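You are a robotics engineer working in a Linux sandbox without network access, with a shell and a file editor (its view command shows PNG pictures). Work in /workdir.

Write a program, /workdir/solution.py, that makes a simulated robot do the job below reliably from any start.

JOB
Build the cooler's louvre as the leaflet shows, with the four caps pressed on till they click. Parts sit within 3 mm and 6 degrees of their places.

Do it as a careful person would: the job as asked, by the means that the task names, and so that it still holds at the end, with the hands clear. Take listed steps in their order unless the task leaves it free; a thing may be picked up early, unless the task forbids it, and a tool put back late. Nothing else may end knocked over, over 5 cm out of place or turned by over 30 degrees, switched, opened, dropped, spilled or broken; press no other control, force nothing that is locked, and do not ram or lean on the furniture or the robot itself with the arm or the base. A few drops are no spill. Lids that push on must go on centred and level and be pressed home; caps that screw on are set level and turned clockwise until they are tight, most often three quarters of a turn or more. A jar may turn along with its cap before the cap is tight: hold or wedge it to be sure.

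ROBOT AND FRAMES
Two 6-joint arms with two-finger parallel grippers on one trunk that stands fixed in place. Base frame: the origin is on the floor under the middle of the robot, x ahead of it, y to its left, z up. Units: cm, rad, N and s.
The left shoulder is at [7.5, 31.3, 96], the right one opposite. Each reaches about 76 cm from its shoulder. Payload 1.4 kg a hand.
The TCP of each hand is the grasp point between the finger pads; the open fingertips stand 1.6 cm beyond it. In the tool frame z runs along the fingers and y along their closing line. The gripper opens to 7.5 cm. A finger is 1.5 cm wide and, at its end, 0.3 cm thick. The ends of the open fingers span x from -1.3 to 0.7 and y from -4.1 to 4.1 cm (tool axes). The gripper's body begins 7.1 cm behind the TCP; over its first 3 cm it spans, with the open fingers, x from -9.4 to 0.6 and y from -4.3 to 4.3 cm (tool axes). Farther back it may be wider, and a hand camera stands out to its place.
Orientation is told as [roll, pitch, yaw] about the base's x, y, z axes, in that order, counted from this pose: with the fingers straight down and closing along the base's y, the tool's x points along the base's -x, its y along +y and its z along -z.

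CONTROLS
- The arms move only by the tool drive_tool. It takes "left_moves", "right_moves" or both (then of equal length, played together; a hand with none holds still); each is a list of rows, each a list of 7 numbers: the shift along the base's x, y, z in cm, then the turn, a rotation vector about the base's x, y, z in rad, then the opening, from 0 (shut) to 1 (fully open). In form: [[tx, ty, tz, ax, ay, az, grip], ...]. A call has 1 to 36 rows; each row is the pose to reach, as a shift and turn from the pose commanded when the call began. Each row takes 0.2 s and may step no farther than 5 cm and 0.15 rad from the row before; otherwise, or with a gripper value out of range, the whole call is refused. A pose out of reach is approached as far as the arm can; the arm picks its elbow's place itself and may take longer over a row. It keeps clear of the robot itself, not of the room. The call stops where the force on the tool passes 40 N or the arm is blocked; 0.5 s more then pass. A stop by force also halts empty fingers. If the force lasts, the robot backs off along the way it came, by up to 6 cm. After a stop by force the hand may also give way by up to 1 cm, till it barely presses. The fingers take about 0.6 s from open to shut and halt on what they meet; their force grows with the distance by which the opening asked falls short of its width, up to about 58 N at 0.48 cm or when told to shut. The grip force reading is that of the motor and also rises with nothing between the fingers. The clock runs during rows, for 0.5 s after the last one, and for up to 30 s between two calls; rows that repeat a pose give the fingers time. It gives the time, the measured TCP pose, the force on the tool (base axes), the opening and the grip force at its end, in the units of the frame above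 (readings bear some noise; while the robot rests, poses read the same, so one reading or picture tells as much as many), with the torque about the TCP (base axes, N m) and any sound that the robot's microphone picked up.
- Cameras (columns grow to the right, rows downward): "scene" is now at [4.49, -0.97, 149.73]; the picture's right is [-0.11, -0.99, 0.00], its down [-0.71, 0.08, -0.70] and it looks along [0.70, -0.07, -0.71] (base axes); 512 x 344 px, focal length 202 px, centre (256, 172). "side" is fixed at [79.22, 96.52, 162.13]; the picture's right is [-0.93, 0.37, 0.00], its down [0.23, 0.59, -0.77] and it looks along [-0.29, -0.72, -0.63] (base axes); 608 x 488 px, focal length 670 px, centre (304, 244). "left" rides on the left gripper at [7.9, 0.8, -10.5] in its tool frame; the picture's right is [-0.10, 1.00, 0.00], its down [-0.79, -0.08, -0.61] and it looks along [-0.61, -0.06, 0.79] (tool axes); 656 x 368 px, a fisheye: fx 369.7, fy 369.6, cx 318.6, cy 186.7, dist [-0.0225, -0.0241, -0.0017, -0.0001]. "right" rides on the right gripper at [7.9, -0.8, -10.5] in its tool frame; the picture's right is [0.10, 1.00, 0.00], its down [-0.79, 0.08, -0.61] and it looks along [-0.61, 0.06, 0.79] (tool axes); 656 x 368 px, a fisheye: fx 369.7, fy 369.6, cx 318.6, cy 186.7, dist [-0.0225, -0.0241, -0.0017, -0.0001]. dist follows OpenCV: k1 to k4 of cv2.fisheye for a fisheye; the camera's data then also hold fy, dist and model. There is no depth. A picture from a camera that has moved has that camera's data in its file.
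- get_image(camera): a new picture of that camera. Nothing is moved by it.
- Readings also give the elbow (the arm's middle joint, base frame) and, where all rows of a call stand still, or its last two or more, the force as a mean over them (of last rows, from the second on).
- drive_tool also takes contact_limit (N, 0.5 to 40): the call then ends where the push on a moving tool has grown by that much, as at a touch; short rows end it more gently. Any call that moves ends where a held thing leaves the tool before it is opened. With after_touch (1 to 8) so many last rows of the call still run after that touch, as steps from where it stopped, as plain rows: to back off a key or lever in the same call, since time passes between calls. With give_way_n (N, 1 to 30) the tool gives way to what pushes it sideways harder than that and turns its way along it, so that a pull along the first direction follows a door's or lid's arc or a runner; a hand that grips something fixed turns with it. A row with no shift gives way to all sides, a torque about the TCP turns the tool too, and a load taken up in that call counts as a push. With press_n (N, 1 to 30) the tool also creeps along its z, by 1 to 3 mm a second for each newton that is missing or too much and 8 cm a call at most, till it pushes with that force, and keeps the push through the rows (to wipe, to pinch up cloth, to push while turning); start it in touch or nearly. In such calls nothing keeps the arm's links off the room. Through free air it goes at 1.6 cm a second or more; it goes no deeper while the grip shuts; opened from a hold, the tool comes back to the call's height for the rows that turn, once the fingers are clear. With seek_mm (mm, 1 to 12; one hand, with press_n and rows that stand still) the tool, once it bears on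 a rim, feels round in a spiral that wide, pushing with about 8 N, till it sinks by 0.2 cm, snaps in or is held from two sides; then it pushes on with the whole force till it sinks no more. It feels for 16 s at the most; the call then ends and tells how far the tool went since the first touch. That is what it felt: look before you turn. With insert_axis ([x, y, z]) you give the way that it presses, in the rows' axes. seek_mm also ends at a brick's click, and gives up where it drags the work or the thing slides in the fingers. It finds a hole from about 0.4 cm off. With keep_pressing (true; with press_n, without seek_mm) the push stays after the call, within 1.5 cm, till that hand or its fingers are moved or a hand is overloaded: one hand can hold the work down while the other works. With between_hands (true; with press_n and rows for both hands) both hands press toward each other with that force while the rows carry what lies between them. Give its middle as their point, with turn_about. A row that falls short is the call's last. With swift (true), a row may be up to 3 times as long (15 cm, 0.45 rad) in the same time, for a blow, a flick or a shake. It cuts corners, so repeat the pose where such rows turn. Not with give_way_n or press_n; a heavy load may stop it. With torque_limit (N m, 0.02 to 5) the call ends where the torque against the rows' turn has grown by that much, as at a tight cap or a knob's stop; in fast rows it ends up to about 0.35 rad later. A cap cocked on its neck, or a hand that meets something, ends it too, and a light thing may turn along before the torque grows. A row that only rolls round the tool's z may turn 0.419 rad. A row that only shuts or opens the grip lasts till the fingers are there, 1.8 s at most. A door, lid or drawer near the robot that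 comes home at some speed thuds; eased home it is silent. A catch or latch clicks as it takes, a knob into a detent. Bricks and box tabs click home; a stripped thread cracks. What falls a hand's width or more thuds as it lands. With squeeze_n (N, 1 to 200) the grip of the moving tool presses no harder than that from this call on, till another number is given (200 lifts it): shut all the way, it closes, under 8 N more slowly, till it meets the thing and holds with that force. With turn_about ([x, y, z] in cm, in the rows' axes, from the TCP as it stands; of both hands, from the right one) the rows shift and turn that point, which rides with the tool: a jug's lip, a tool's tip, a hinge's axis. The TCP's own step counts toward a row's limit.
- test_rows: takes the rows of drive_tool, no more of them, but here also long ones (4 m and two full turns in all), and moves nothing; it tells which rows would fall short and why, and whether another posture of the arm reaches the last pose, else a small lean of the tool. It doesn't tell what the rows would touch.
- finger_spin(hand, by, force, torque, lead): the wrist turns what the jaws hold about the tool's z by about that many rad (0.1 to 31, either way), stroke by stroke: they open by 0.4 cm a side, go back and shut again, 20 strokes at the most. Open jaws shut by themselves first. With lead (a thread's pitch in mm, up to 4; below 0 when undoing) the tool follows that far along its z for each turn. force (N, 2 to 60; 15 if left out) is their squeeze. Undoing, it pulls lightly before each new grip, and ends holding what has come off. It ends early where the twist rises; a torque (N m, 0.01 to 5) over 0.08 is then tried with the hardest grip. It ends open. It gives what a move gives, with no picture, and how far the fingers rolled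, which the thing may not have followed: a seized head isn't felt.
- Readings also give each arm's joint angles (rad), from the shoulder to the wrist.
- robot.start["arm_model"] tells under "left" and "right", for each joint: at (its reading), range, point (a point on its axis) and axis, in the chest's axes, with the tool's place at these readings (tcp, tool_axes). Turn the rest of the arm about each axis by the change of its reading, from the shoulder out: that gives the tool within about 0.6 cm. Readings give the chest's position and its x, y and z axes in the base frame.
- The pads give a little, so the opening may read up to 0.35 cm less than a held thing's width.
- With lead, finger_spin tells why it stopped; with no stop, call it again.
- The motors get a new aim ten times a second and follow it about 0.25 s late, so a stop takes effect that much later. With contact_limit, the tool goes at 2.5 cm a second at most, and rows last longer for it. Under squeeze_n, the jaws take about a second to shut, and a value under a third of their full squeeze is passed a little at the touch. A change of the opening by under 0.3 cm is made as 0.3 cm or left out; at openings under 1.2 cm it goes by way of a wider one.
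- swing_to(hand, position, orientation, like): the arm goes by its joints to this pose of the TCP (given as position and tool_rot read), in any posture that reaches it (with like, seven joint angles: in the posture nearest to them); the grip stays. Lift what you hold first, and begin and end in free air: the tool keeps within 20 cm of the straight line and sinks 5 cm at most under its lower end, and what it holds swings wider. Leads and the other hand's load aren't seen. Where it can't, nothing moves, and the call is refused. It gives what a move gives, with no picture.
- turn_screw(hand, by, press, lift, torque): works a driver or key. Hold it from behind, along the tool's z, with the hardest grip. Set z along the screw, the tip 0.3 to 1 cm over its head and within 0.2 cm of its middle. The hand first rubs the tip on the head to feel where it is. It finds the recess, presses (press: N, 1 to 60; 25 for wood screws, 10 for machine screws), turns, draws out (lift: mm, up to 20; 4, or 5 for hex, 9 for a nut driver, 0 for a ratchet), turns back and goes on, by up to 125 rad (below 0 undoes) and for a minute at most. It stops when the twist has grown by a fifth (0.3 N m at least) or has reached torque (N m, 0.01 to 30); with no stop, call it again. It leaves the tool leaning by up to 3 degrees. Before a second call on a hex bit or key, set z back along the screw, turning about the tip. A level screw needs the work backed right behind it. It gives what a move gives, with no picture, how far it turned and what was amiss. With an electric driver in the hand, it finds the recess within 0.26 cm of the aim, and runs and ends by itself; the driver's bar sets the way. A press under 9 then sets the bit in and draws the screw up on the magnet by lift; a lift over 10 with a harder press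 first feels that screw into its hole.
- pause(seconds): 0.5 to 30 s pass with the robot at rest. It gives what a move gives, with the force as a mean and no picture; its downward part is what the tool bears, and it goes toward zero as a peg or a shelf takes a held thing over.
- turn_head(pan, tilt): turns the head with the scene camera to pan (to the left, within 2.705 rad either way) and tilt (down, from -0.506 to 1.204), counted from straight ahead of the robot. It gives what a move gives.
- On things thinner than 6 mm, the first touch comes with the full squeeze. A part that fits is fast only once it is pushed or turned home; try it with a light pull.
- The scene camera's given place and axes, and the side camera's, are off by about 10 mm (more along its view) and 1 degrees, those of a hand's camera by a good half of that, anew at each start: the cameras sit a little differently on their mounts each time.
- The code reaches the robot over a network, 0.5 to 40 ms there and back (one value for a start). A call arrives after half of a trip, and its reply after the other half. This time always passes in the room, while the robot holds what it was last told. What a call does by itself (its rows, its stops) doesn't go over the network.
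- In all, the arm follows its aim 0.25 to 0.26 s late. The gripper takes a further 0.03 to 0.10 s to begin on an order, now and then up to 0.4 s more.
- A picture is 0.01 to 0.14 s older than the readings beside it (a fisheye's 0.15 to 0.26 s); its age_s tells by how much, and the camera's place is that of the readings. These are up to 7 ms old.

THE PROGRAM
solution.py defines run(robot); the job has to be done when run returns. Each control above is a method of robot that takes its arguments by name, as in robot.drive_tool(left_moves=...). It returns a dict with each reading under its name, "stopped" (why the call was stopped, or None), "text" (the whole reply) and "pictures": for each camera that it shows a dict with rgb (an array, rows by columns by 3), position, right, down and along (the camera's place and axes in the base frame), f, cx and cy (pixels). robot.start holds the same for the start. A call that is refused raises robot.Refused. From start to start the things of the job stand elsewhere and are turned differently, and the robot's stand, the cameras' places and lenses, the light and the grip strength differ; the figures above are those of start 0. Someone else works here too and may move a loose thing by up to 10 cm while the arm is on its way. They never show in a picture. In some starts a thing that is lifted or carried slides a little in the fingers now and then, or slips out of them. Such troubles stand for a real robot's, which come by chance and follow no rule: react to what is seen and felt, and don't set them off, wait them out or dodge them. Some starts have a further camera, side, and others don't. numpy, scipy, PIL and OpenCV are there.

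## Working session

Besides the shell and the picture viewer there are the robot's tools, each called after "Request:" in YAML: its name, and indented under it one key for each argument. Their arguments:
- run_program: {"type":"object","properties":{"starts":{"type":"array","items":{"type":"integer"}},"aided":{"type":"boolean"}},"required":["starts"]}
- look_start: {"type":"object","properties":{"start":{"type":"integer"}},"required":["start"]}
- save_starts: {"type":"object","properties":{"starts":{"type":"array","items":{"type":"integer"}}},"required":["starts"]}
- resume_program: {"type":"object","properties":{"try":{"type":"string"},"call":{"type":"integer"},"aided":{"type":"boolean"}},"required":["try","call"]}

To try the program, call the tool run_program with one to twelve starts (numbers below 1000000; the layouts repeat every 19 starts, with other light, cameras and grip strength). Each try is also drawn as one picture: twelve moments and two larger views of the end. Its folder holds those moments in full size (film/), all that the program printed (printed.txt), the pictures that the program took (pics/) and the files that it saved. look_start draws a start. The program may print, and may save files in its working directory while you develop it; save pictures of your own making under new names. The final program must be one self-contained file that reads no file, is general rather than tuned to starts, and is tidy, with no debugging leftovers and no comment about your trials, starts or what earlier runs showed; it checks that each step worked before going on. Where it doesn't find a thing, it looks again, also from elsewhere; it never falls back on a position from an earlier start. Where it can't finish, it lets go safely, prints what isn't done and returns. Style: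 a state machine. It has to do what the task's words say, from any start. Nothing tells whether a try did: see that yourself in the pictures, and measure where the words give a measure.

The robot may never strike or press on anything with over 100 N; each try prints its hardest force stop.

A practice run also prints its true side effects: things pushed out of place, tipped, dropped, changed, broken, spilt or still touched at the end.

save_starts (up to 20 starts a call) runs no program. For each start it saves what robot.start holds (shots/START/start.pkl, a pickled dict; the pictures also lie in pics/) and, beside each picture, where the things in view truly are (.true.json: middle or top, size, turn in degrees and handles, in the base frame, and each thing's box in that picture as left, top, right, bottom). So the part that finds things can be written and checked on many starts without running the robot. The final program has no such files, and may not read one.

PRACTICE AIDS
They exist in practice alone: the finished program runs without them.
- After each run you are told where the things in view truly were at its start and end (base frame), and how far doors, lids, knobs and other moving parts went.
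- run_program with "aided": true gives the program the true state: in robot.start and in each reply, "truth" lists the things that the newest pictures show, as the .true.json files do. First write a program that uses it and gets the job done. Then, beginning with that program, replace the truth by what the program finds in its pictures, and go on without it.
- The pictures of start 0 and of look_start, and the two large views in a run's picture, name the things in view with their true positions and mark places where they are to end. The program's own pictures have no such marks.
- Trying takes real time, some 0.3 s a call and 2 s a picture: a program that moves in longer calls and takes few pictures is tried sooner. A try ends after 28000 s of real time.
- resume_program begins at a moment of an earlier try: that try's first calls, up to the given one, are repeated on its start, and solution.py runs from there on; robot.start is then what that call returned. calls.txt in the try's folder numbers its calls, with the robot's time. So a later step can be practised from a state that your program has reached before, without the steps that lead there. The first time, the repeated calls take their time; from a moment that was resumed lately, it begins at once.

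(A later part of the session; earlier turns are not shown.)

```bash
cd /workdir; cat src/j_plan.py
```

```text
# ---------------------------------------------------------------- keeping clear

def finger_points():
    depths = np.r_[np.arange(1.6, -2.6, -0.5), np.arange(-3.0, -6.1, -0.6)]
    backs, thicks = (np.interp(-depths, -FINGER[:, 0], FINGER[:, k]) for k in (1, 2))
    points = []
    for z, back, thick in zip(depths, backs, thicks):
        across = np.linspace(back, FRONT, int((FRONT - back) / (0.7 if z > -3 else 1.4)) + 2)
        points += [grid(across, [0, thick], [z]), grid([FRONT], np.arange(0.6, thick, 0.6), [z])]
    return np.vstack(points)


FINGER_POINTS = finger_points()
CARRIAGE_POINTS = np.vstack([grid([FRONT], span(4.2, 0.7), [-5.9, -6.6, -7.3, -8.0]), grid([-0.3], span(4.2, 0.7), [-5.9])])
BODY_BALLS = np.vstack([grid(np.linspace(-8.6, -0.2, 5), np.linspace(-3.5, 3.5, 5), [-7.9, -9.4], [1.0]),
                        grid([-9.3, 0.5], [-4.2, 4.2], [-7.2], [0.2]), grid([-4.4], [0], [-12, -15, -18], [4.0]),
                        [(2.0, 0, -12.5, 1.5), (4.8, 0.4, -12.5, 1.5), (8.4, 0.8, -12.6, 1.85), (7.9, 0.8, -10.6, 1.0)]])
PARKING = (-25, 27, 99, 0)
FAR = 4.0                               # distances beyond this are all alike
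EASY, HARD, HOPELESS = 2.5, 4.0, 20.0   # costs of a grip


def hand_balls(hand, width, loaded=False):
    """Balls (middle and radius, in the tool's axes) that make up a hand, and its load."""
    points = [(FINGER_POINTS + EY * width / 2) * [1, s, 1] for s in SIDES] + [CARRIAGE_POINTS]
    if loaded and hand.load:
        points.append(apply(hand.load.grip, hand.load.kind.skin))
    body = BODY_BALLS * [1, 1 if hand.side == "left" else -1, 1, 1]
    return np.vstack([body, np.pad(np.vstack(points), ((0, 0), (0, 1)))])


def clearance(world, tools, balls, skip=(), sunk=0.0):
    """For each pose of the tool, the least distance from its balls to the table (as if sunk) and what stands on it."""
    points, radii = apply(tools, balls[:, :3]), balls[:, 3]
    apart = np.minimum(points[..., 2] - world.table + sunk, world.bench.off_leaflet(points, world.table))
    for thing in world.things:
        if not thing.hand and thing not in skip:
            local, hull = apply(inv(thing.T), points), thing.kind.hull
            near = np.maximum(hull[0] - local, local - hull[-1]).max(-1) - radii < FAR
            if near.any():
                apart[near] = np.minimum(apart[near], thing.kind.distance(local[near]))
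    return np.minimum((apart - radii).min(-1), FAR)


def arm_balls(hand, joints, width):
    """Middles and radii of balls along a whole arm, for each row of joints."""
    balls = hand_balls(hand, width, True)
    balls = np.vstack([balls[:len(BODY_BALLS)], balls[len(BODY_BALLS)::5]])
    bones = hand.model.bones(hand.side, joints)
    along = np.concatenate([np.linspace(bones[:, k], bones[:, k + 1], n, axis=1) for k, n in enumerate((5, 7, 3))], 1)
    return np.concatenate([along, apply(hand.pose_at(joints), balls[:, :3])], 1), np.r_[np.full(15, 4.5), balls[:, 3]]


def arms_apart(hand, joints, width, other, other_joints):
    """For each row of joints, the distance to the other arm in any of its postures."""
    points, radii = arm_balls(hand, joints, width)
    others, other_radii = arm_balls(other, np.atleast_2d(other_joints), other.width)
    gaps = cdist(points.reshape(-1, 3), others.reshape(-1, 3)) - np.tile(other_radii, len(others))
    return (gaps.min(1).reshape(len(joints), -1) - radii).min(1)


def lookout(hand, heading, radius, height, tilt):
    """A pose by its heading (positive toward the other arm), radius, height and outward tilt."""
    rot = about(2, heading * DEG * (1 if hand.side == "right" else -1))
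    T = pose(BASES[hand.side] * [1, 1, 0] + rot @ [radius, 0, height], rot @ about(1, -tilt * DEG) @ DOWN)
    return hand.pose_at(inverse(hand.side, T)[0])


def route(world, hand, T, width):
    """Joint stations by which a hand gets to T with the most room, and by how much that room falls short."""
    def raised(T, rise, back):
        inward = unit((BASES[hand.side] - T[:3, 3]) * [1, 1, 0])
        joints = hand.joints_for(shifted(T, rise * EZ + back * inward))[0]
        return np.clip(joints, LOWEST + [0, 0, 0.3, 0.1, 0.1, 0.1], HIGHEST - 0.1)

    other, balls = world.other(hand), hand_balls(hand, width, True)
    start, goal = hand.T, hand.joints_for(T)[0]
    detours = [[]] + [[raised(end, rise, back) for end in ends]
                      for rise, back in ((4, 0), (8, 1), (13, 3), (8, 10), (16, 12)) for ends in ([T], [start], [start, T])]
    aside = hand.joints_for(lookout(hand, *PARKING))[0]
    detours += [[aside], [raised(start, 8, 10), aside, raised(T, 8, 10)]]
    best = -np.inf, []
    for via in detours:
        stations = np.array([hand.joints, *via, goal])
        joints = np.vstack([np.linspace(a, b, int(np.abs(b - a) @ [22, 22, 14, 9, 9, 6]) + 2)
                            for a, b in zip(stations, stations[1:])])
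        tools = hand.pose_at(joints)
        room = np.min([clearance(world, tools, balls), arms_apart(hand, joints, width, other, other.joints) - 3.5,
                       off_trunk(forward(hand.side, joints))], axis=0)
        wanted = [room[k] - 0.3 + 0.25 * np.linalg.norm(tools[:, :3, 3] - tools[k, :3, 3], axis=1) for k in (0, -1)]
        spare = (room - np.minimum(np.minimum(*wanted), 2.5)).min()
        if spare > best[0] + 0.05:
            best = spare, via
        if spare >= 0:
            break
    return best[1], -best[0]


# ---------------------------------------------------------------- grips

class Grip:
    """A way to hold a thing: T is the tool's pose in its axes, with the fingers' lowest point at `tip`.

    width: the width held; opening: the opening on the way there;
    release: how high over its seat it is let go, or None if it can't be seated with this grip;
    way: the tool's shift, in its own axes, for each cm that it rises from the grip, at a slant from the vertical;
    dip: how much lower it aims as the fingers shut; lying: the thing's pose in the axes in which all this is told."""

    def __init__(self, tip, yaw, lean, tilt, width, opening, cost, release=0.0, slant=0.0, dip=0.0, lying=np.eye(4)):
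        rot = about(1, -tilt * DEG) @ DOWN
        place = [-(rot @ [tilt / 85, 0, 1.6])[0], 0, -(FINGER_END @ rot[2]).min()]
        self.T = inv(lying) @ pose(tip, about(2, yaw * DEG) @ about(0, lean * DEG)) @ pose(place, rot)
        self.width, self.opening, self.cost = width, opening, cost
        self.flat = width < 0.5                 # a blade that lies flat on both pads
        self.release, self.lean, self.dip = release, lean, dip
        self.way = (lying @ self.T)[:3, :3].T @ about(2, yaw * DEG) @ [0, -np.tan(slant * DEG), 1]


def turns(count):
    return np.array([level((0, 0, 0), 2 * np.pi * k / count) for k in range(count)])


def leaning_grip(x, lean, tilt, width, lying=np.eye(4)):
    """For a thing at the end of the arm's reach: one fingertip on the table beside it, the other high on its wall."""
    sin, cos = np.sin(abs(lean) * DEG), np.cos(lean * DEG)
    opening = (width + 0.35) * cos + 1.4 * sin + 0.35
    tip = (x, -np.sign(lean) * (width / 2 + 0.35 - opening / 2 * cos), 0.22 + opening / 2 * sin)
    return Grip(tip, 0, lean, tilt, width, opening, 3 + (lean / 10) ** 2 + abs(x) / 4, None, dip=0.55, lying=lying)


class Handling:
    """How a kind of thing is held and set in.

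    alike: the turns that leave it the same; above: how high over a grip the fingertips are free of it;
    entry: how high over its seat it is lined up; drop: how far it comes straight down to there;
    marks: its points that have to meet the seat, within the tolerance; slack: how far along it a grip may be off."""

    def __init__(self, grips, alike, above, entry, drop, marks, tolerance, slack=0.0):
        self.grips, self.alike, self.above, self.entry, self.drop = grips, alike, above, entry, drop
        self.marks, self.tolerance, self.slack = np.array(marks, float), tolerance, slack


HANDLING = {
    VANE: Handling([Grip((0, -back, 1.5), 90, 0, tilt, 0.3, 2.0, abs(tilt - 25) / 25 + abs(back - 2.6) / 2)
                    for back in (2.6, 3.6, -2.6) for tilt in range(-10, 51, 5)],
                   turns(2), 2.6, 2.7, 1.5, [(0, s * 6.6, 0) for s in SIDES], 0.06, slack=0.5),
    LINK_BAR: Handling([Grip((0, 0.2, 2.8), 90, 0, tilt, 1.9, 3.6, abs(tilt - 25) / 25) for tilt in range(-10, 51, 5)],
                       turns(2), 2.4, 1.1, 2.6, [(s * 9.8, 0, 0) for s in SIDES], 0.04),
    STRIP: Handling([Grip((x, 0, 0.25), 0, 0, tilt, 1.4, 3.0, abs(tilt) / 40 + abs(x) / 4, 0.5)
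                     for x in span(5.6, 1.4) for tilt in range(-30, 31, 10)] +
                    [Grip((x, s * 0.41, -0.09), 0, s * 35, tilt, 1.72, 2.7, 0.8 + abs(tilt) / 30 + abs(x) / 4, 1.2, s * 27, 0.15)
                     for x in span(5.6, 1.4) for s in SIDES for tilt in range(-30, 31, 10)],
                    np.vstack([turns(2), turns(2) @ pose(EZ, about(0, np.pi))]),
                    2.0, 2.5, 1.0, [(s * POST, 0, 0) for s in SIDES], 0.04, slack=0.2),
    CAP: Handling([Grip((0, 0, 0.45 + tilt / 250), 0, 0, tilt, 1.6, 3.2, abs(tilt - 20) / 25, 0.6)
                   for tilt in (*range(0, 50, 5), 48, 51, 54)] +
                  [leaning_grip(0.12, s * lean, tilt, 1.6) for s in SIDES for lean in (10, 20) for tilt in range(42, 61, 2)],
                  turns(72), 1.8, 1.5, 1.0, [(0, 0, 0)], 0.035)}


def bar_grips(places, height, width, lying, release):
    """Grips across a bar on the table, at these places along it."""
    return [leaning_grip(x, lean, tilt, width, lying) if lean else
            Grip((x, 0, height), 0, 0, tilt, width, width + 1.6, 1 + abs(tilt) / 40 + abs(x) / 4, release, lying=lying)
            for x in places for tilt in (-20, 0, 20, 35, 50) for lean in span(24 * (tilt < 30), 12)]


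def slanting_grip(tilt):
    """Across a cap and aslant to its axis, with the fingertips clear of the table whether it stands or lies."""
    grip = Grip((0, 0, 0), 0, 0, tilt, 1.6, 3.2, 1.5 + abs(tilt % 90 - 45) / 25, None, dip=0.1)
    toward = np.sign(grip.T[:3, 2]) * [1, 0, 1]
    grip.T = shifted(grip.T, 0.8 * EZ + toward * (0.55 - (apply(grip.T, FINGER_END) * toward).max(0)))
    grip.way = -toward @ grip.T[:3, :3]
    return grip


ON_SIDE, ON_FACE = pose(rot=about(0, np.pi / 2)), pose(rot=about(1, np.pi / 2))
# For fallen things: further grips, and the angles from which they drop back into their right stance.
SPARE_GRIPS = {
    VANE: [Grip((1.7, y, z), s * 90, 0, tilt, 3.4, opening, 6 + z - opening + abs(tilt - 15) / 25,
                dip=max(z + 0.4, 0), lying=ON_FACE)
           for y in (2.6, -2.6) for z, opening in ((-0.7, 4.5), (0.0, 4.5), (0.1, 3.9))
           for s in SIDES for tilt in (0, 15, 30, 45)],
    LINK_BAR: [Grip((0, y, -0.35), yaw, 0, tilt, 1.9, 3.6, 1 + abs(tilt) / 40, lying=ON_SIDE)
               for y, yaw, tilts in ((-3.35, -90, range(-40, 41, 5)), (-3.8, 90, range(20, 51, 10))) for tilt in tilts] +
              bar_grips([-8.4, -5.6, 5.6, 8.4], 0.3, 2.0, pose((0, 1.0, 0.6)) @ ON_SIDE, None),
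    STRIP: bar_grips(span(11.6, 2.9), 0.25, 1.4, np.eye(4), 0.5) +
           bar_grips(span(11.6, 2.9), 0.7, 1.0, pose((0, 0.5, 0.7)) @ ON_SIDE, None),
    CAP: [slanting_grip(tilt + more) for tilt in (45, 135, 225, 315) for more in span(15, 7.5)]}
TIPPING = {VANE: (60, 95, 120), LINK_BAR: (14,), STRIP: (30,), CAP: (20,)}


class Place:
    """Where a thing can be set down: one of the frame's seats, or a spot to leave it for a while.
    Let go there, it comes to rest at the place `settled`."""

    def __init__(self, kind, T, seat=False, settled=None):
        self.kind, self.T, self.seat, self.settled = kind, T, seat, settled or self

    def tipped(self, angle):
        """The place with the thing rolled about its pins or an edge of its foot; on the table, it drops on the nearest side."""
        def rolled(angle):
            return self.T @ pose(pivot, turn(axis * angle * DEG)) @ pose(-pivot)

        pivot, axis = (PIN * EZ, EY) if self.kind is VANE else (-np.sign(angle) * self.kind.hull[-1, 1] * EY, EX)
        if self.seat:
            return Place(self.kind, rolled(angle), True, self)
        rise = self.T[2, 3] + 0.2 - apply(rolled(angle), self.kind.hull)[:, 2].min()
        settled = self if abs(angle) < 45 else Place(self.kind, rolled(np.sign(angle) * 90))
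        return Place(self.kind, shifted(rolled(angle), rise * EZ), False, settled)


def lying_at(place, things):
    return [thing for thing in things if gap(thing.T, place.T) < 2.2]


def stance(world, hand, kind, T, grip, skip, putting=None):
    """For a grip of a thing at T, to be taken or put there: the cost (inf if it can't be had) and the thing's best turn."""
    alike, seating = HANDLING[kind].alike, putting is not None and putting.seat
    if seating and grip.release is None:
        return np.inf, alike[0]
    tools = shifted(T @ alike @ grip.T, (grip.release if seating else 0) * EZ)
    joints, room = hand.joints_for(tools)
    room = np.minimum(room, hand.joints_for(shifted(tools, 5 * EZ))[1] + 0.3)
    reaching = 2 * ramp(room, 3.0, 0.4) ** 2 + 4 * ramp(room, 0.7, 0.15) + 0.3 * (joints[:, 4:] ** 2).sum(1)
    from_above = (tools[:, 2, :3] @ unit(grip.way) > 0.64) | (putting is not None)
    body_up = tools[:, 2, 0] < 0.55
    able, costs = np.nonzero((room > 0.15) & from_above & body_up)[0], np.full(len(alike), np.inf)
    able = able[::len(able) // 20 + 1]
    if len(able):
        balls = hand_balls(hand, grip.opening if putting is None else grip.width + 0.9)
        free = np.minimum(*(clearance(world, tools[able] @ pose(rise * grip.way), balls, skip) for rise in (0, 1.5)))
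        costs[able] = np.where(free > 0.1, reaching[able] + 2 * ramp(free, 1.0, 0.1) ** 2, np.inf)
    return costs.min(), alike[costs.argmin()]


class Move:
    """A hand takes a thing, turned by `taken` to suit the arm, with a grip, and carries it to a place."""

    def __init__(self, cost, hand, thing, grip, taken, place, sweeps=False):
        self.cost, self.hand, self.thing, self.grip, self.taken, self.place = cost, hand, thing, grip, taken, place
        self.sweeps, self.origin = sweeps, None


class Planner:
    """Finds the cheapest way to bring one of some things to a place, at once or by way of a spot."""

    def __init__(self, world, shunned, fallen=None):
        self.world, self.shunned, self.fallen, self.known = world, shunned, fallen, {}
        self.grips = {kind: handling.grips + SPARE_GRIPS.get(kind, []) * bool(fallen) for kind, handling in HANDLING.items()}

    def stance(self, hand, grip, what, putting=False):
        """The cost of a grip and its best turn; `what` is a thing or a place."""
        key = hand, grip, what, putting
            skip = [self.fallen] + (lying_at(what, self.world.all(what.kind)) if putting else [what])
            self.known[key] = stance(self.world, hand, what.kind, what.T, grip, skip, what if putting else None)

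    def cost(self, hand, grip):
        return grip.cost + 1.5 * self.shunned.count((hand, grip))

    def direct(self, thing, place):
        move, least = None, np.inf
        for grip in sorted(self.grips[thing.kind], key=lambda grip: grip.cost):
            for hand in self.world.hands:
                cost = self.cost(hand, grip) + (place.settled is not place)
                if cost < least:
                    cost += self.stance(hand, grip, thing)[0]
                if cost < least:
                    cost += self.stance(hand, grip, place, True)[0]
                if cost < least:
                    move, least = Move(cost, hand, thing, grip, self.stance(hand, grip, thing)[1], place), cost
        return move

    def by_way_of(self, things, spots, places):
        """The first of two moves."""
        moves = []
        for spot in spots:
            first = cheapest(self.direct(thing, spot) for thing in things)
            second = first and cheapest(self.direct(spot.settled, place) for place in places)
            if second:
                first.cost += second.cost + (0.3 if spot.seat else 2)
                moves.append(first)
        return cheapest(moves)

    def sweeping(self, cap):
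        """A move that takes a loose strip, to sweep a cap with, and puts it back."""
        grips, ways, moves = HANDLING[STRIP].grips, lanes(self.world, cap), []
        for strip in self.world.all(STRIP):
            for hand in self.world.hands * (not strip.seated):
                costs = np.array([self.cost(hand, grip) + self.stance(hand, grip, strip)[0] for grip in grips])
                stroke = best_stroke(self.world, hand, strip, cap, ways, np.array([grip.T for grip in grips]), costs)
                if stroke:
                    grip = grips[stroke.hold]
                    taken = self.stance(hand, grip, strip)[1]
                    moves.append(Move(stroke.cost, hand, strip, grip, taken, Place(STRIP, strip.T), True))
                    moves[-1].stroke = stroke  #D
        return cheapest(moves)


def cheapest(moves):
    return min((move for move in moves if move and np.isfinite(move.cost)), key=lambda move: move.cost, default=None)


def elbow_room(world, kind, T, skip=()):
    """How far a thing at T would stand from the table's edge and from all else."""
    points = apply(T, kind.skin)
    if kind is CAP:
        points = T[:3, 3] + 0.8 * (turns(16)[:, :3, 0] + EZ / 2)
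    return min(on_map(world.bench.inside, points).min(), on_map(world.bench.leaflet, points).min(),
               *(t.kind.distance(apply(inv(t.T), points)).min() for t in world.things if not t.hand and t not in skip))


def vacant(world, place, thing):
    """Whether no part but this one is in the way at a place."""
    points = apply(place.T, place.kind.skin)
    return all(other.kind.distance(apply(inv(other.T), points)).min() > 0.5
               for other in world.things if other.kind in HANDLING and other is not thing)


def rest_spots(world):
    return [Place(STRIP, rest.T @ pose([0, s * 2.7, STRIP.foot])) for rest in world.all(REST) for s in SIDES]


def table_spots(world, kind, most=14, skip=()):
    """Free places on the table between the arms, the roomiest first and well apart."""
    rooms = {}
    for x, y, yaw in grid(np.arange(32, 62, 1.5), span(36, 2), [0] if kind is CAP else np.arange(4) * np.pi / 4):
        T = world.resting(kind, (x, y), yaw)
        room = elbow_room(world, kind, T, skip)
        if room > 2.0:
            rooms[Place(kind, T)] = min(room, 5.0) - abs(y) / 15 - abs(x - 44) / 15
    spots = []
    for spot in sorted(rooms, key=rooms.get, reverse=True):
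        if len(spots) < most and all(np.linalg.norm(step_of(inv(spot.T) @ s.T) * [1, 1, 1, 6, 6, 6]) > 3.5 for s in spots):
            spots.append(spot)
    return spots


# ---------------------------------------------------------------- where to watch from

WATCH_TURNS = np.array([about(2, yaw * DEG) @ about(1, -tilt * DEG) @ about(2, roll * DEG) @ DOWN
                        for yaw, tilt, roll in grid(span(120, 15), np.arange(-20, 71, 10), span(90, 30))])
WATCH_BEARING = unit(np.array([-0.42, 0.0, 1.0]))       # in the tool's axes, between the picture's edge and the fingers


def sharpness(lines, axis, ends):
    """What cameras tell of a thing's place, by their lines of sight: much across its axis, less (ends) along it."""
    across = unit(np.cross(lines, axis))
    along = np.cross(unit(lines), across)
    outer = across[..., None] * across[..., None, :] + ends * along[..., None] * along[..., None, :]
    return outer / (lines ** 2).sum(-1)[..., None, None]


def hidden(world, hand, tool, thing):
    """Whether other things hide much of a thing from a hand's camera, with the tool at that pose."""
    eye, points = apply(tool, hand.mount[:3, 3]), apply(thing.T, thing.kind.shape.core)
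    return np.any([other.kind.shape.hides(apply(inv(other.T), eye), apply(inv(other.T), points), 0.1)
                   for other in world.things if other.kind.shape and other is not thing], 0).mean() > 0.3


def watching_pose(world, hand, points, work=None):
    """A pose from which a hand's camera sees the points well. If the other hand is to carry its load
    through the poses `work`: across that hand's line of sight, and clear of it."""
    middle, other = points.mean(0), world.other(hand)
    worker = work is not None and other
    busy = worker.joints_for(work)[0] if worker else other.joints
    tools = np.vstack([poses(middle - WATCH_TURNS @ (hand.mount[:3, 3] + distance * WATCH_BEARING), WATCH_TURNS)
                       for distance in (21, 25, 30, 36, 45, 55)] + [hand.T[None]])
    joints, room = hand.joints_for(tools)
    eyes = apply(tools, hand.mount[None, :3, 3])[:, 0]
    worth = ramp(unit(eyes - middle)[:, 2], 0.15, 0.4) * np.exp(-0.1 * (joints[:, 4:] ** 2).sum(1))
    worth *= (room > 1.0) & (np.abs(joints[:, 0]) < 1.35)
    hiding = [(FRAME.shape, world.frame.T)]
    if worker:
        axis = (work[0] @ worker.load.grip)[:3, :3] @ worker.load.kind.axis
        told = sharpness(middle - eyes, axis, 0.4) + sharpness(middle - apply(work[0], worker.mount[:3, 3]), axis, 0.04)
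        worth /= np.sqrt(np.diagonal(np.linalg.inv(told + 1e-7 * np.eye(3)), axis1=1, axis2=2) @ [1, 1, 0.3])
        hiding += [(shape, work[0] @ pose(EY * s * worker.width / 2)) for s, shape in zip(SIDES, FINGER_SHAPES)]
        hiding += [(CARRIAGE_SHAPE, work[0]), (BODY_SHAPE, work[0])]
    else:
        worth /= np.linalg.norm(middle - eyes, axis=1)
        hiding += [(t.kind.shape, t.T) for t in world.things
                   if t.kind in (STRIP, LINK_BAR) and t.kind.distance(apply(inv(t.T), middle[None]))[0] > 0.3]
    worth[-1] *= 1.15
    best, found, balls = 0.0, None, hand_balls(hand, FULL)
    for n in np.argsort(-worth)[:900]:
        if worth[n] <= best:
            break
        seen = apply(inv(tools[n] @ hand.mount), points)
        free = hand.first_view.free(hand.first_view.picture.project(seen)) & (seen[:, 2] > 1)
        free &= (world.bench.off_leaflet(np.linspace(eyes[n], points, 20, endpoint=False), world.table) > 0).all(0)
        for shape, place in hiding:
            free &= ~shape.hides(apply(inv(place), eyes[n]), apply(inv(place), points), 0.0)
        if worth[n] * free.mean() ** 1.5 > best and clearance(world, tools[n:n + 1], balls)[0] > 3 \
                and arms_apart(hand, joints[n:n + 1], FULL, other, busy)[0] > 8 and route(world, hand, tools[n], FULL)[1] < 0.3:
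            best, found = worth[n] * free.mean() ** 1.5, tools[n]
    return found
```

```bash
cd /workdir; cat src/k_skills.py; cat src/j_sweep.py
```

```text
# ---------------------------------------------------------------- skills

LOOKOUTS = [(-20, 42, 102, 25), (-5, 27, 99, 0), (15, 44, 102, 27), (28, 34, 103, 12)]
MORE_LOOKOUTS = [(45, 30, 99, 0), (28, 51, 94, 24), (-5, 50, 95, 20), (-40, 34, 103, 12)]
SQUEEZE, LIFT = 30, 4.0


def travel(world, hand, T, opening=None):
    """Takes a hand to T round what is in its way; the other arm makes room if need be."""
    via, other = [], world.other(hand)
    if hand.joints_for(T)[1] < -1.5:
        raise Trouble(f"the {hand.side} hand can't reach its place")
    if world.bench:
        width = hand.width if hand.load else max(hand.width, opening or 0)
        via, short = route(world, hand, T, width)
        near = arms_apart(hand, hand.joints_for(T)[0][None], width, other, other.joints)[0] < 6
        if (near or short > 0.5) and not other.load and not other.parked:
            park(world, other)
            via, short = route(world, hand, T, width)
        if short > 0.3: note("route short", hand.side, short)  #D
    if gap(hand.T, T) > 12:
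        hand.residual = np.eye(4)
    hand.parked = False
    hand.settle(T, via, opening)


def park(world, hand):
    if not hand.parked:
        hand.parked = True
        hand.settle(lookout(hand, *PARKING), route(world, hand, lookout(hand, *PARKING), hand.width)[0])
        hand.residual = np.eye(4)
        if gap(hand.read, hand.aim) > 1.0:          # in free air, the arm is where it was told to be
            hand.aim, hand.lag = hand.read, np.zeros(6)


def look(world, hands, loose, wide=1.0):
    seen = Observation(world, [hand.view() for hand in hands], loose, wide=wide)
    note_look(seen)  #D
    return seen


def watch(world, hand, points, work=None):
    """Takes a hand to where it sees the points well; False if there is no such place."""
    place = watching_pose(world, hand, points, work)
    if place is not None and np.abs(change(hand.T, place)).max() > 1e-6:
        travel(world, hand, place, FULL)
    return place is not None


def locate(world, hands, thing):
    """Looks where exactly a thing lies; what it stands in has gone along with it. False if it is not seen."""
    before = thing.T
    for sigma in (np.sqrt(AT_REST.reshape(2, 3) ** 2 @ before[:3, :3] ** 2).ravel(), ASKEW):
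        seen = look(world, hands, {thing: sigma})
        if seen.shows(thing):
            break
    else:
        return False
    seen.adopt()
    if thing.kind is VANE and not thing.fallen:         # seen edge on, its lean can't be told
        thing.T = thing.T @ pose(PIN * EZ, about(1, np.arcsin(thing.T[2, 0]))) @ pose(-PIN * EZ)
    for other in world.things:
        if other is not thing and isinstance(thing.place, Thing) and thing.place in (other, other.place):
            other.T = shifted(other.T, (thing.T - before)[:3, 3] * [1, 1, 0])
    return True


def eyes_on(world, hand, thing):
    """Takes both hands to where they see a thing well; gives those that do."""
    points = apply(thing.T, thing.kind.sight_points)
    return [h for h in (hand, world.other(hand)) if watch(world, h, points)] or [hand]


def find_fallen(world, views, kind, count):
    """Up to count lost things of a kind, however they lie. The likeliest are looked at from near by, to tell which side is up."""
    def plainest(pairs):
        return sorted(pairs, key=lambda pair: -pair[0])

    middle, found, visited = kind.shape.core.mean(0), [], []
    rolls = [pose(middle, turn(kind.axis * k * np.pi / 2)) @ pose(-middle) for k in range(4)]
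    fits = [fit_fallen(world, best_views(world, views, kind, T, 3), kind, T) for T in fallen_guesses(world, views, kind)]
    for quality, thing in plainest(fits):
        if quality > 0.6 and len(visited) < 3 and len(found) < count and plausible(world, thing, visited, 0.1):
            near = [hand.view() for hand in eyes_on(world, world.hands[0], thing)]
            anchor(world, near)
            near += best_views(world, views, kind, thing.T, 2)
            quality, thing = plainest(fit_fallen(world, near, kind, thing.T @ roll) for roll in rolls)[0]
            note("FALLEN", kind.name, thing.T[:3, 3], thing.T[2, :3], quality)  #D
            visited.append(thing)
            found += [thing] * int(quality > 0.65)
    return found


def take(world, move):
    """Grips a thing where it is seen to be, and lifts it."""
    hand, thing, grip, handling = move.hand, move.thing, move.grip, HANDLING[move.thing.kind]

    def grasp(rise):
        return thing.T @ grip.T @ pose(rise * grip.way)

    def off(rise):
        shift, angles = np.split(change(hand.T, grasp(rise)), 2)
        return np.r_[np.maximum(np.abs(shift @ thing.T[:3, :3]) - handling.slack * thing.kind.axis, 0), np.abs(angles)]

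    thing.T = thing.T @ move.taken
    blind = thing.misses or thing.kind is CAP and hidden(world, hand, grasp(handling.above), thing)
    if blind and not locate(world, eyes_on(world, hand, thing), thing):
        raise Lost(thing, "is not where it was")
    travel(world, hand, grasp(handling.above + 2.5), grip.opening)
    for attempt in range(7):
        seen = not (blind and thing.kind is CAP and hidden(world, hand, hand.T, thing)) and locate(world, [hand], thing)
        if not (seen or attempt):
            if not blind:
                raise Trouble(f"the {thing.kind.name} does not show under the hand")
            look(world, [hand], {}, 0.4).adopt()
        miss = off(handling.above) / (1 + attempt / 4)
        note("take", hand.side, thing.kind.name, change(hand.T, grasp(handling.above)))  #D
        if miss[:2].max() < 0.12 and miss[2] < 0.35 and miss[3:].max() < 0.02:
            hand.slide(grasp(-grip.dip))
            note("down", change(hand.T, grasp(0)), hand.force)  #D
            if np.linalg.norm(off(0)[:3]) < 0.45 + 0.05 * attempt:
                break
            hand.slide(grasp(handling.above + 1), 0.8)
        hand.home(grasp(handling.above), np.zeros((1, 3)), 0.08, 1.0)
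    else:
        raise Trouble(f"the fingers can't get at the {thing.kind.name}")
    hand.grip(0.0, squeeze_n=SQUEEZE)
    note("shut", hand.width, hand.reply[hand.side + "_grip_force"], change(hand.T, grasp(0)))  #D
    if not grip.width - min(0.45, 0.7 * grip.width) < hand.width < grip.opening - 0.35:
        hand.grip(grip.opening)
        hand.slide(grasp(handling.above + 2), 0.8)
        if thing.misses and thing.kind in (STRIP, LINK_BAR):
            raise Lost(thing, "does not lie as it seemed to")
        raise Trouble(f"the fingers missed the {thing.kind.name}")
    move.origin = Place(thing.kind, thing.T)
    thing.held_by(hand)
    thing.place, hand.clicked = None, False
    centre(thing, grip)
    hand.slide(shifted(hand.T, LIFT * EZ), 0.8)


def centre(thing, grip):
    """Reckons with the fingers' having brought the thing between them into line."""
    middle, askew = thing.kind.hull.mean(0), np.zeros(3)
    if grip.flat:
        askew = np.cross(thing.grip[:3, 0], unit(thing.grip[:3, 0] * EY))
    elif thing.kind is CAP and thing.hand.width < grip.width + 0.05:
        askew = np.cross(thing.grip[:3, 2], unit(thing.grip[:3, 2] * [1, 0, 1]))
    thing.grip = thing.grip @ pose(middle, turn(askew @ thing.grip[:3, :3])) @ pose(-middle)
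    thing.grip = shifted(thing.grip, -EY * apply(thing.grip, middle)[1])


def check_hold(move):
    if move.hand.width < move.grip.width - min(0.6, 0.7 * move.grip.width):
        raise Lost(move.thing, "slipped out of the fingers")


def behold(world, hands, move):
    """Finds how a held thing sits in the fingers, and where. If it shows poorly, it may have slid or turned there."""
    thing, sigma, sliding = move.thing, IN_HAND, 4
    check_hold(move)
    if move.grip.flat:
        centre(thing, move.grip)
        sigma, sliding = BLADE_IN_HAND, [1, 4, 4, 4, 1, 1]
    elif thing.kind is CAP:
        sigma, sliding = CAP_IN_HAND, [4, 4, 4, 1, 1, 1]
    seen = look(world, hands, {thing: sigma})
    quality = seen.seen(thing)[0] * seen.shows(thing)
    if quality < 0.72:
        again = Observation(world, seen.views, {thing: sigma * sliding if quality or move.grip.flat else 4 * IN_HAND}, wide=1.5)
        in_view = min(again.seen(thing)[1] / max(seen.seen(thing)[1], 1), 1)
        if again.seen(thing)[0] * again.shows(thing) * in_view > quality + 0.13:
            note("WIDE", quality, again.seen(thing)[0], step_of(inv(seen.pose(thing)) @ again.pose(thing)))  #D
            seen = again
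    if not seen.shows(thing): note("NOT SHOWN")  #D
    seen.adopt([thing] if seen.shows(thing) else [])


def misses(thing, T):
    marks = HANDLING[thing.kind].marks
    return apply(thing.T, marks) - apply(T, marks)


def putting(world, move, place):
    """The cost of putting a held thing at a place, as it sits in the fingers, and the pose that it is to have there."""
    grip = copy.copy(move.grip)
    grip.T = inv(move.thing.grip)
    (cost, turned), (_, planned) = (stance(world, move.hand, place.kind, place.T, g, [], place) for g in (grip, move.grip))
    return cost, place.T @ (turned if np.isfinite(cost) else planned)


def bring(world, move):
    """Carries a held thing over its place, with the other hand watching; gives its goal and the hands that see it."""
    hand, thing, handling = move.hand, move.thing, HANDLING[move.thing.kind]
    goal, hands, watcher = putting(world, move, move.place)[1], [hand], world.other(hand)
    work = np.array([shifted(goal, rise * EZ) @ inv(thing.grip) for rise in (handling.entry, 0, 4.2, 7)])
    travel(world, hand, work[2])
    if watch(world, watcher, apply(goal, thing.kind.sight_points) + handling.entry * EZ, work):
        hands.append(watcher)
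    behold(world, hands, move)
    return goal, hands


def sweep(world, move, stroke):
    """Pushes a cap along its lane with the end of the held strip, and looks after each stage whether it came along."""
    hand, strip, cap, along = move.hand, move.thing, stroke.cap, stroke.lane[:3, 0]

    def strip_at(ahead, rise=0.0):
        return pose(cap.T[:3, 3] + ahead * along + rise * EZ, stroke.lane[:3, :3]) @ stroke.plough

    def go(ahead, rise=0.0):
        return hand.follow(strip_at(ahead, rise) @ inv(strip.grip))

    def sees_cap(doubt):
        check_hold(move)
        seen = look(world, hands, {strip: IN_HAND, cap: AT_REST * [doubt, doubt, 1, 1, 1, 1]}, 1.5)
        seen.adopt([thing for thing in (strip, cap) if seen.shows(thing)])
        cap.T = world.resting(CAP, cap.T[:3, 3], 0.0)
        note("sweep cap", apply(inv(stroke.lane), cap.T[:3, 3]), seen.shows(cap), "tip", apply(inv(stroke.lane) @ strip.T @ inv(stroke.plough), np.zeros(3)), seen.shows(strip), hand.force)  #D
        return seen.shows(cap)

    lag, hands, watcher = hand.lag, [hand], world.other(hand)
    strips = np.array([strip_at(ahead, rise) for rise in (0, LIFT) for ahead in (-RUN_IN, stroke.length)])
    travel(world, hand, strips[2] @ inv(strip.grip))
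    points = np.vstack([apply(stroke.lane, grid(np.linspace(0, stroke.length, 4), SIDES, [0.3, 1.5])),
                        *(apply(T, STRIP.shape.core[::3]) for T in strips[:2])])
    if watch(world, watcher, points[points[:, 2] < world.table + 7], strips @ inv(strip.grip)):
        hands.append(watcher)
    for rise in (1.5, 0.0):
        sees_cap(1)
        go(-RUN_IN, rise)
    sees_cap(1)
    for _ in range(int(stroke.length / 2.5) + 2):
        ahead = min(stroke.length - (cap.T - stroke.lane)[:3, 3] @ along, 2.5)
        if ahead < 0.4 or not go(ahead):
            break
        cap.T = expected = shifted(cap.T, ahead * along)
        if sees_cap(2.5) and gap(cap.T, expected) > 1.0:
            break
    hand.follow(shifted(hand.T, 0.3 * EZ - 0.6 * along))
    hand.lag = lag
    hand.slide(shifted(hand.T, LIFT * EZ), 0.8)
    if not (sees_cap(1) or watcher not in hands or hidden(world, watcher, watcher.T, cap) or sees_cap(4)):
        raise Lost(cap, "is not where it was swept to")


def line_up(world, hands, move, T):
    """Brings a held thing to T, from above, by looking and correcting."""
    thing, handling = move.thing, HANDLING[move.thing.kind]
    tolerance = handling.tolerance if move.place.seat else 0.2
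    for attempt in range(4):
        move.hand.home(T @ inv(thing.grip), apply(thing.grip, handling.marks), tolerance, handling.drop)
        behold(world, hands, move)
        miss = np.abs(misses(thing, T)).max(0)
        note("line", thing.kind.name, step_of(inv(T) @ thing.T), thing.hand.force)  #D
        if miss[:2].max() < tolerance * (1.5 + attempt / 3) and miss[2] < 0.25:
            return
    if miss[:2].max() > 0.4 + 4 * tolerance:
        raise Trouble(f"the {thing.kind.name} can't be lined up with its place")


def coax(thing, T):
    """Draws a thing that is held up toward its place, keeping up the light push; True once it sinks."""
    hand, height = thing.hand, misses(thing, T)[:, 2].max()
    for _ in range(8):
        hand.play([shifted(hand.aim, -0.12 * unit(misses(thing, T).mean(0) * [1, 1, 0]))] * 2)
        if misses(thing, T)[:, 2].max() < height - 0.25:
            note("COAXED", _, step_of(inv(T) @ thing.T))  #D
            return True
    return False


def lower(thing, T, coaxing):
    """Lowers a held thing in short steps, to T or till it is held up."""
    height = thing.T[2, 3] - T[2, 3]
    while height > 0:
        height = max(0.0, height - 0.95)
        thing.hand.slide(shifted(T, height * EZ) @ inv(thing.grip), 0.25)
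        note("lower", height, step_of(inv(T) @ thing.T), thing.hand.force)  #D
        if misses(thing, T)[:, 2].max() > height + 0.4:
            if not (coaxing and coax(thing, T)):
                break
            height, coaxing = thing.T[2, 3] - T[2, 3], False


def set_in(world, hands, move, goal):
    """Lowers a held thing into its place, trying again wherever it is held up."""
    thing, handling = move.thing, HANDLING[move.thing.kind]
    release = shifted(goal, (move.grip.release if move.place.seat else -0.15) * EZ)
    for attempt in range(10):
        turned = np.linalg.norm(turn_of((thing.grip @ move.grip.T)[:3, :3]))
        if move.place.seat and turned > 0.22 and np.isinf(putting(world, move, move.place)[0]):
            raise Trouble(f"the {thing.kind.name} has turned in the fingers")
        aside = 0.03 * max(attempt - 2, 0) * np.array([np.cos(2.4 * attempt), np.sin(2.4 * attempt), 0])
        line_up(world, hands, move, shifted(goal, handling.entry * EZ + aside))
        lower(thing, shifted(release, aside), move.place.seat)
        behold(world, hands, move)
        miss = np.abs(misses(thing, release)).max(0)
        note("IN" if miss.max() < 0.42 else "HELD UP", step_of(inv(goal) @ thing.T), thing.hand.force)  #D
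        if miss.max() < (0.42 if move.place.seat else 1.2):
            return
    raise Trouble(f"the {thing.kind.name} does not go in")


def press_home(hand, slacken):
    """Presses down harder and harder till there is a click, then eases off the same way; False without a click.
    Fingers that slacken before they ease off can't lever the cap loose again."""
    force = 0
    while force < 40 and not hand.clicked:
        force += 5
        hand.press(5)
        note("press", force, hand.T[:3, 3], hand.force, hand.reply.get("heard"))  #D
    clicked = hand.clicked
    if clicked and slacken:
        hand.grip(hand.width + 0.5)
    hand.press(min(4 - force, 0))
    note("eased", hand.T[:3, 3], hand.force, hand.reply.get("heard"))  #D
    return clicked


def let_go(move):
    hand, thing = move.hand, move.thing
    thing.held_by(None)
    hand.grip(max(hand.width, move.grip.width) + 1.2)
    hand.slide(hand.T @ pose((HANDLING[thing.kind].above + 2.5) * move.grip.way), 0.8)


def put_down(world, move):
    """Lowers a held thing straight down till something bears it, and lets go."""
    thing = move.thing
    lower(thing, shifted(thing.T, (world.table - apply(thing.T, thing.kind.hull)[:, 2].min()) * EZ), False)
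    let_go(move)


def examine(world, hand, cap):
    """Finds how a cap lies that may have toppled, from close by and from several sides."""
    scores = np.zeros(len(CAP_STANCES))
    cap.T = world.resting(CAP, apply(cap.T, 0.8 * EZ), 0.0)
    tools = poses(cap.T[:3, 3] - WATCH_TURNS @ [-0.5, 0, 6.0], WATCH_TURNS)
    joints, room = hand.joints_for(tools)
    tools = tools[(room > 1.0) & (np.abs(joints[:, 4:]) < [0.6, 1.6]).all(1)]
    tools = tools[clearance(world, tools, hand_balls(hand, 5.0)) > 2.0]
    lines = unit(apply(tools, hand.mount[None, :3, 3])[:, 0] - cap.T[:3, 3])
    for n in {np.argmax(lines @ (side + EZ)) for side in turns(5)[:len(tools), :3, 0]}:
        travel(world, hand, tools[n], 5.0)
        seen = look(world, [hand], {cap: AT_REST})
        if seen.shows(cap):
            seen.adopt()
            seen.views[0].tool = hand.T
            scores += [cap_likeness(seen.views[0], cap.T @ turned) for turned in CAP_STANCES]
            note("examine", lines[n], 100 * scores[:2], 100 * scores[2:].max(), scores[2:].argmax() * 6, 100 * np.roll(scores[2:], 30)[scores[2:].argmax()])  #D
    if not scores.any():
        raise Lost(cap, "is not where it was put")
    cap.T, cap.fallen = world.resting(CAP, cap.T[:3, 3], 0.0) @ CAP_STANCES[np.argmax(scores)], np.argmax(scores) > 0


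def check_place(world, hands, thing, goal, tolerance):
    """Looks whether a thing that was let go sits at its goal; in doubt, again from other places."""
    def sits():
        rests = HANDLING[thing.kind].marks + (PIN * EZ if thing.kind is VANE else 0)
        note("LEFT", thing.kind.name, step_of(inv(goal) @ thing.T))  #D
        return (np.abs(apply(thing.T, rests) - apply(goal, rests)) < tolerance).all()

    thing.T = goal
    seen = look(world, hands, {thing: LET_GO})
    if seen.shows(thing):
        seen.adopt()
        if sits():
            return True
    if not locate(world, eyes_on(world, hands[0], thing), thing):
        raise Lost(thing, "is not where it was put")
    return sits()


# ---------------------------------------------------------------- sweeping a cap to where it can be taken

RUN_IN, SKIM = 1.8, 0.35                # how far behind the cap a stroke begins, and how high over the table it goes


def plough(heading, slope, roll):
    """The pose of a sloping strip whose low end touches a cap at the origin to push it along x, and the width that pushes."""
    rot = about(2, heading * DEG) @ about(1, slope * DEG) @ about(0, roll * DEG)
    edges = grid(np.arange(13, 8, -0.1), [-0.7, 0.7], [0, 1]) @ rot.T
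    floor = edges[:, 2].min() - SKIM
    low = edges[edges[:, 2] < floor + 1.5]
    return pose((-0.8 - low[:, 0].max(), -low[:, 1].mean(), -floor), rot), np.ptp(low[:, 1])


PLOUGHS, PLOUGH_WIDTHS = map(np.array, zip(*(
    (T @ end, width)
    for angles in (*grid([90, -90], [20, 30, 45, 60, 75], range(0, 360, 90)), *grid([0], [20, 35, 50, 70], [0, 180]))
    for T, width in [plough(*angles)] for end in turns(2))))
STRIP_BALLS = grid(span(13, 0.5), [-0.7, 0.7], [0, 1], [0])


def taking_cost(world, cap, T):
    """How hard it is for the better hand to take a cap that stands at T."""
    grips = [grip for grip in HANDLING[CAP].grips if not grip.lean][3::2]
    return min(grip.cost + stance(world, hand, CAP, T, grip, [cap])[0] for grip in grips for hand in world.hands)


def lanes(world, cap):
    """Straight free ways along which a cap gets to a better place: cost, start (with x along the way) and length."""
    found, wanted = [], min(elbow_room(world, CAP, cap.T, [cap]) - 0.15, 1.0)
    for heading in yaw_of(world.frame.T) + np.arange(24) * 15 * DEG:
        start, ways = level(cap.T[:3, 3], heading), []
        for length in np.arange(1.5, 20, 1.5):
            T = shifted(cap.T, length * start[:3, 0])
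            if elbow_room(world, CAP, T, [cap]) < wanted or ways and min(ways)[0] < 1.3 + length / 10:
                break
            ways += [(taking_cost(world, cap, T) + length / 10, length)] * int(length > 2)
        found += [(cost, start, length) for cost, length in sorted(ways)[:2] if cost - length / 10 < EASY + 1]
    return sorted(found, key=lambda lane: lane[0])


class Stroke:
    """A strip, in the pose `plough` on a lane, pushes a cap along it by `length`; `hold` numbers the grip."""

    def __init__(self, cost, cap, lane, length, plough, hold):
        self.cost, self.cap, self.lane, self.length, self.plough, self.hold = cost, cap, lane, length, plough, hold


def fitting_ploughs(world, way, skip):
    """The ploughs that have room along a way, set off to one side where it is narrow, and their costs."""
    asides = span(0.5, 0.25)
    ploughs = np.array([pose(aside * EY) @ PLOUGHS for aside in asides])
    free = np.array([clearance(world, way @ row, STRIP_BALLS, skip, FAR).min(0) for row in ploughs])
    costs = np.where(free > 0.2, 3 / (PLOUGH_WIDTHS - 2 * np.abs(asides)[:, None]) + 3 * ramp(free, 1.5, 0.2) ** 2, np.inf)
    fitting = np.nonzero(np.isfinite(costs.min(0)))[0]
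    return ploughs[costs.argmin(0)[fitting], fitting], costs.min(0)[fitting]


def best_stroke(world, hand, strip, cap, lanes, holds, costs):
    """The best stroke along one of the lanes, with the tool at one of the poses `holds` in the strip's axes."""
    best, able, balls = None, np.nonzero(np.isfinite(costs))[0], hand_balls(hand, 1.7)
    for cost, lane, length in lanes * bool(len(able)):
        way = np.array([[lane @ pose(step * EX)] for step in np.linspace(-RUN_IN, length, int(length / 1.5) + 3)])
        ploughs, plough_costs = fitting_ploughs(world, way, [strip, cap])
        if not len(ploughs):
            continue
        tools = (way @ ploughs)[:, :, None] @ holds[able]
        joints, room = hand.joints_for(np.array([shifted(tools[k], rise * EZ) for k in (0, -1) for rise in (0, LIFT)]))
        total = (3 * ramp(room, 4.0, 1.0) ** 2 + 0.3 * (joints[..., 4:] ** 2).sum(-1)).max(0) + cost + costs[able]
        total += np.linalg.norm(tools[0, ..., :3, 3] - cap.T[:3, 3], axis=-1) / 12 + plough_costs[:, None]
        total[room.min(0) < 1.0] = np.inf
        for n, k in np.transpose(np.unravel_index(np.argsort(total, axis=None)[:25], total.shape)):
            if total[n, k] >= (best.cost if best else np.inf):
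                break
            apart = clearance(world, tools[:, n, k], balls, [strip]).min()
            if apart > 0.8:
                cramped = 3 * ramp(apart, 2.5, 0.8) ** 2
                best = cheapest([best, Stroke(total[n, k] + cramped, cap, lane, length, ploughs[n], able[k])])
    return best
```

```bash
cd /workdir; cat dev/rec.py dev/replay.py; cat build.py; ls runs/061_start251; sed -n 318,345p runs/061_start251/calls.txt
```

```text
# ======== development harness
import pickle as _pk, time as _time, traceback as _tb, os as _os
np.set_printoptions(precision=2, suppress=True, linewidth=200)
_LOG = []; _NOTES = []; _SNAPS = {}
def note(*a):
    _NOTES.append(f'[{len(_LOG)-1}] '+' '.join(f'{x:.2f}' if isinstance(x,(float,np.floating)) else str(x) for x in a))
def _lq(seen,v):
    q=[seen.seen(t,[v]) for t in seen.landmarks[1:]]; n=sum(c for a,c in q)
    return f'{sum(a*c for a,c in q)/max(n,1):.2f}/{n}'
def note_look(seen):
    F=seen.world.frame; W=seen.world
    _SNAPS[len(_LOG)-1]=dict(hands=[dict(mount=h.mount,residual=h.residual,joints=h.joints,width=h.width,lag=h.lag) for h in W.hands],model=W.hands[0].model.x.copy(),
        things=[(t.kind.name,t._T,t.hand and t.hand.side,t.grip,t in W.things,t.seated) for t in seen.shown+[t for t in W.things if t not in seen.shown]],
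        loose=[(seen.shown.index(t),seen.sigma.reshape(-1,6)[len(seen.views)+k]) for k,t in enumerate(seen.loose)],views=[v.hand.side for v in seen.views],x=seen.x)
    note('  look',*[f"{v.hand.side[0]}:F{seen.seen(F,[v])[0]:.2f}/{seen.seen(F,[v])[1]} L{_lq(seen,v)}"+''.join(f" t{seen.seen(t,[v])[0]:.2f}/{seen.seen(t,[v])[1]}" for t in seen.loose) for v in seen.views],*[f'c{seen.colour(t):.2f}' for t in seen.loose],'x',seen.x.reshape(-1,6)[:,:3].ravel())
    ims=[]
    for v in seen.views:
        im=cv2.resize((255*(v.picture.rgb[...,::-1]/255)**.7).astype(np.uint8),None,fx=2,fy=2,interpolation=cv2.INTER_CUBIC)
        for x in seen.fit.sights:
            if x.used and x.picture is v.picture:
                for u in x.pixels(x.outline(seen.fit.sights,900)[0]):
                    a,b=np.round(u*2+.5).astype(int); im[b:b+1,a:a+2]=(0,255,0) if x.key[1] is F else (0,0,255)
        ims.append(im[::-1,::-1])
    cv2.imwrite(f'look{len(_LOG)-1:04d}.jpg',np.vstack(ims),[cv2.IMWRITE_JPEG_QUALITY,85])
def _strip(r): return {k: (v if k != 'pictures' else {c: {a: b for a, b in p.items() if a != 'rgb'} for c, p in v.items()}) for k, v in r.items()}
class _Rec:
    def __init__(s, robot):
        s._r, s.start, s.Refused = robot, robot.start, robot.Refused
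        _LOG.append(('start', {}, _strip(robot.start)))
    def __getattr__(s, name):
        def f(**kw):
            try: r = getattr(s._r, name)(**kw)
            except s.Refused as e:
                _LOG.append((name, kw, {'refused': str(e)})); raise
            _LOG.append((name, kw, _strip(r)))
            for k in r:
                if 'sound' in k and r[k]: note('SOUND',r[k])
            return r
        return f
_run = run
def run(robot):
    t0=_time.process_time()
    try: _run(_Rec(robot))
    except Exception: print(_tb.format_exc()[-700:]); note(_tb.format_exc())
    finally:
        note('cpu',_time.process_time()-t0)
        _pk.dump((_KEPT,_JOBS),open('jobs.pkl','wb')); _pk.dump(_LOG, open('log.pkl', 'wb')); _pk.dump(_SNAPS, open('snaps.pkl', 'wb')); open('notes.txt','w').write('\n'.join(_NOTES)+'\n')
# the job's state at each choice
import io as _io
_KEPT=[]; _JOBS={}
class _P(_pk.Pickler):
    def persistent_id(s,o):
        if isinstance(o,Kind): return ('kind',o.name)
        if isinstance(o,_Rec): return ('robot',)
        if isinstance(o,View): return ('view',o.hand.side)
        if isinstance(o,dict) and 'text' in o: return ('reply',)
        if isinstance(o,Bench):
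            if not any(o.__dict__ is k for k in _KEPT): _KEPT.append(o.__dict__)
            return ('bench',len(_KEPT)-1)
        if isinstance(o,Grip): return next((('grip',k.name,h.grips.index(o)) for k,h in HANDLING.items() if o in h.grips),None)
        if isinstance(o,type) and o.__name__ in globals() and o.__module__==Job.__module__: return ('class',o.__name__)
def _keeping(name):
    old=getattr(Job,name)
    def f(self):
        b=_io.BytesIO(); _P(b).dump(self); _JOBS[len(_LOG)-1,name]=b.getvalue()
        try: return old(self)
        finally:
            if name=='report': _pk.dump((_KEPT,_JOBS),open('jobs.pkl','wb'))
    f.__name__=name; setattr(Job,name,f)
for _n in ('choose','sweep','carry','report'): _keeping(_n)
"""replay.py RUN [solution]: runs a solution against a run's recorded replies"""
import sys,os,shutil
sys.path.insert(0,'/workdir/dev')
from data import calls
run=f'/workdir/runs/{sys.argv[1]}'; L=calls(run)
class R:
    class Refused(Exception): pass
    start=L[0][2]; n=0
    def __getattr__(s,name):
        def f(**kw):
            R.n+=1; e=L[R.n]; assert e[0]==name,(R.n,e[0],name)
            if 'refused' in e[2]: raise R.Refused(e[2]['refused'])
            return e[2]
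        return f
d=f'/tmp/replay_{sys.argv[1]}'; os.makedirs(d,exist_ok=True); os.chdir(d)
f=sys.argv[2] if len(sys.argv)>2 else '/workdir/solution.py'
g={}; exec(compile(open(f).read(),f,'exec'),g); g['run'](R())
if not os.path.exists(run+'/snaps.pkl'): shutil.copy('snaps.pkl',run)
import sys,glob
src=''.join(open(f).read() for f in sorted(glob.glob('/workdir/src/[a-z]_*.py')))
if len(sys.argv)==1: src=''.join(l for l in src.splitlines(True) if not l.rstrip().endswith('#D'))
for f in sys.argv[1:]: src+='\n'+(open(f).read() if f.endswith('.py') else f)
open('/workdir/solution.py','w').write(src.rstrip()+'\n')
compile(src,'solution.py','exec'); print(len(src.split('\n')),'lines')
calls.txt
film
film.png
pics
printed.txt
solution.py
318 730.9 s drive_tool
319 734.5 s drive_tool
320 734.5 s get_image
321 734.5 s get_image
322 737.7 s drive_tool
323 738.6 s drive_tool
324 738.6 s get_image
325 738.6 s get_image
326 741.4 s drive_tool
327 743.5 s drive_tool
328 743.5 s get_image
329 743.5 s get_image
330 752.8 s drive_tool
331 752.8 s get_image
332 757.4 s drive_tool
333 757.4 s get_image
334 760.0 s drive_tool
335 761.3 s drive_tool
336 763.2 s drive_tool
337 766.7 s drive_tool
338 768.4 s drive_tool
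339 774.6 s drive_tool
340 779.1 s drive_tool
341 779.1 s get_image
342 782.3 s drive_tool
343 782.3 s get_image
344 785.7 s drive_tool
345 785.7 s get_image
```

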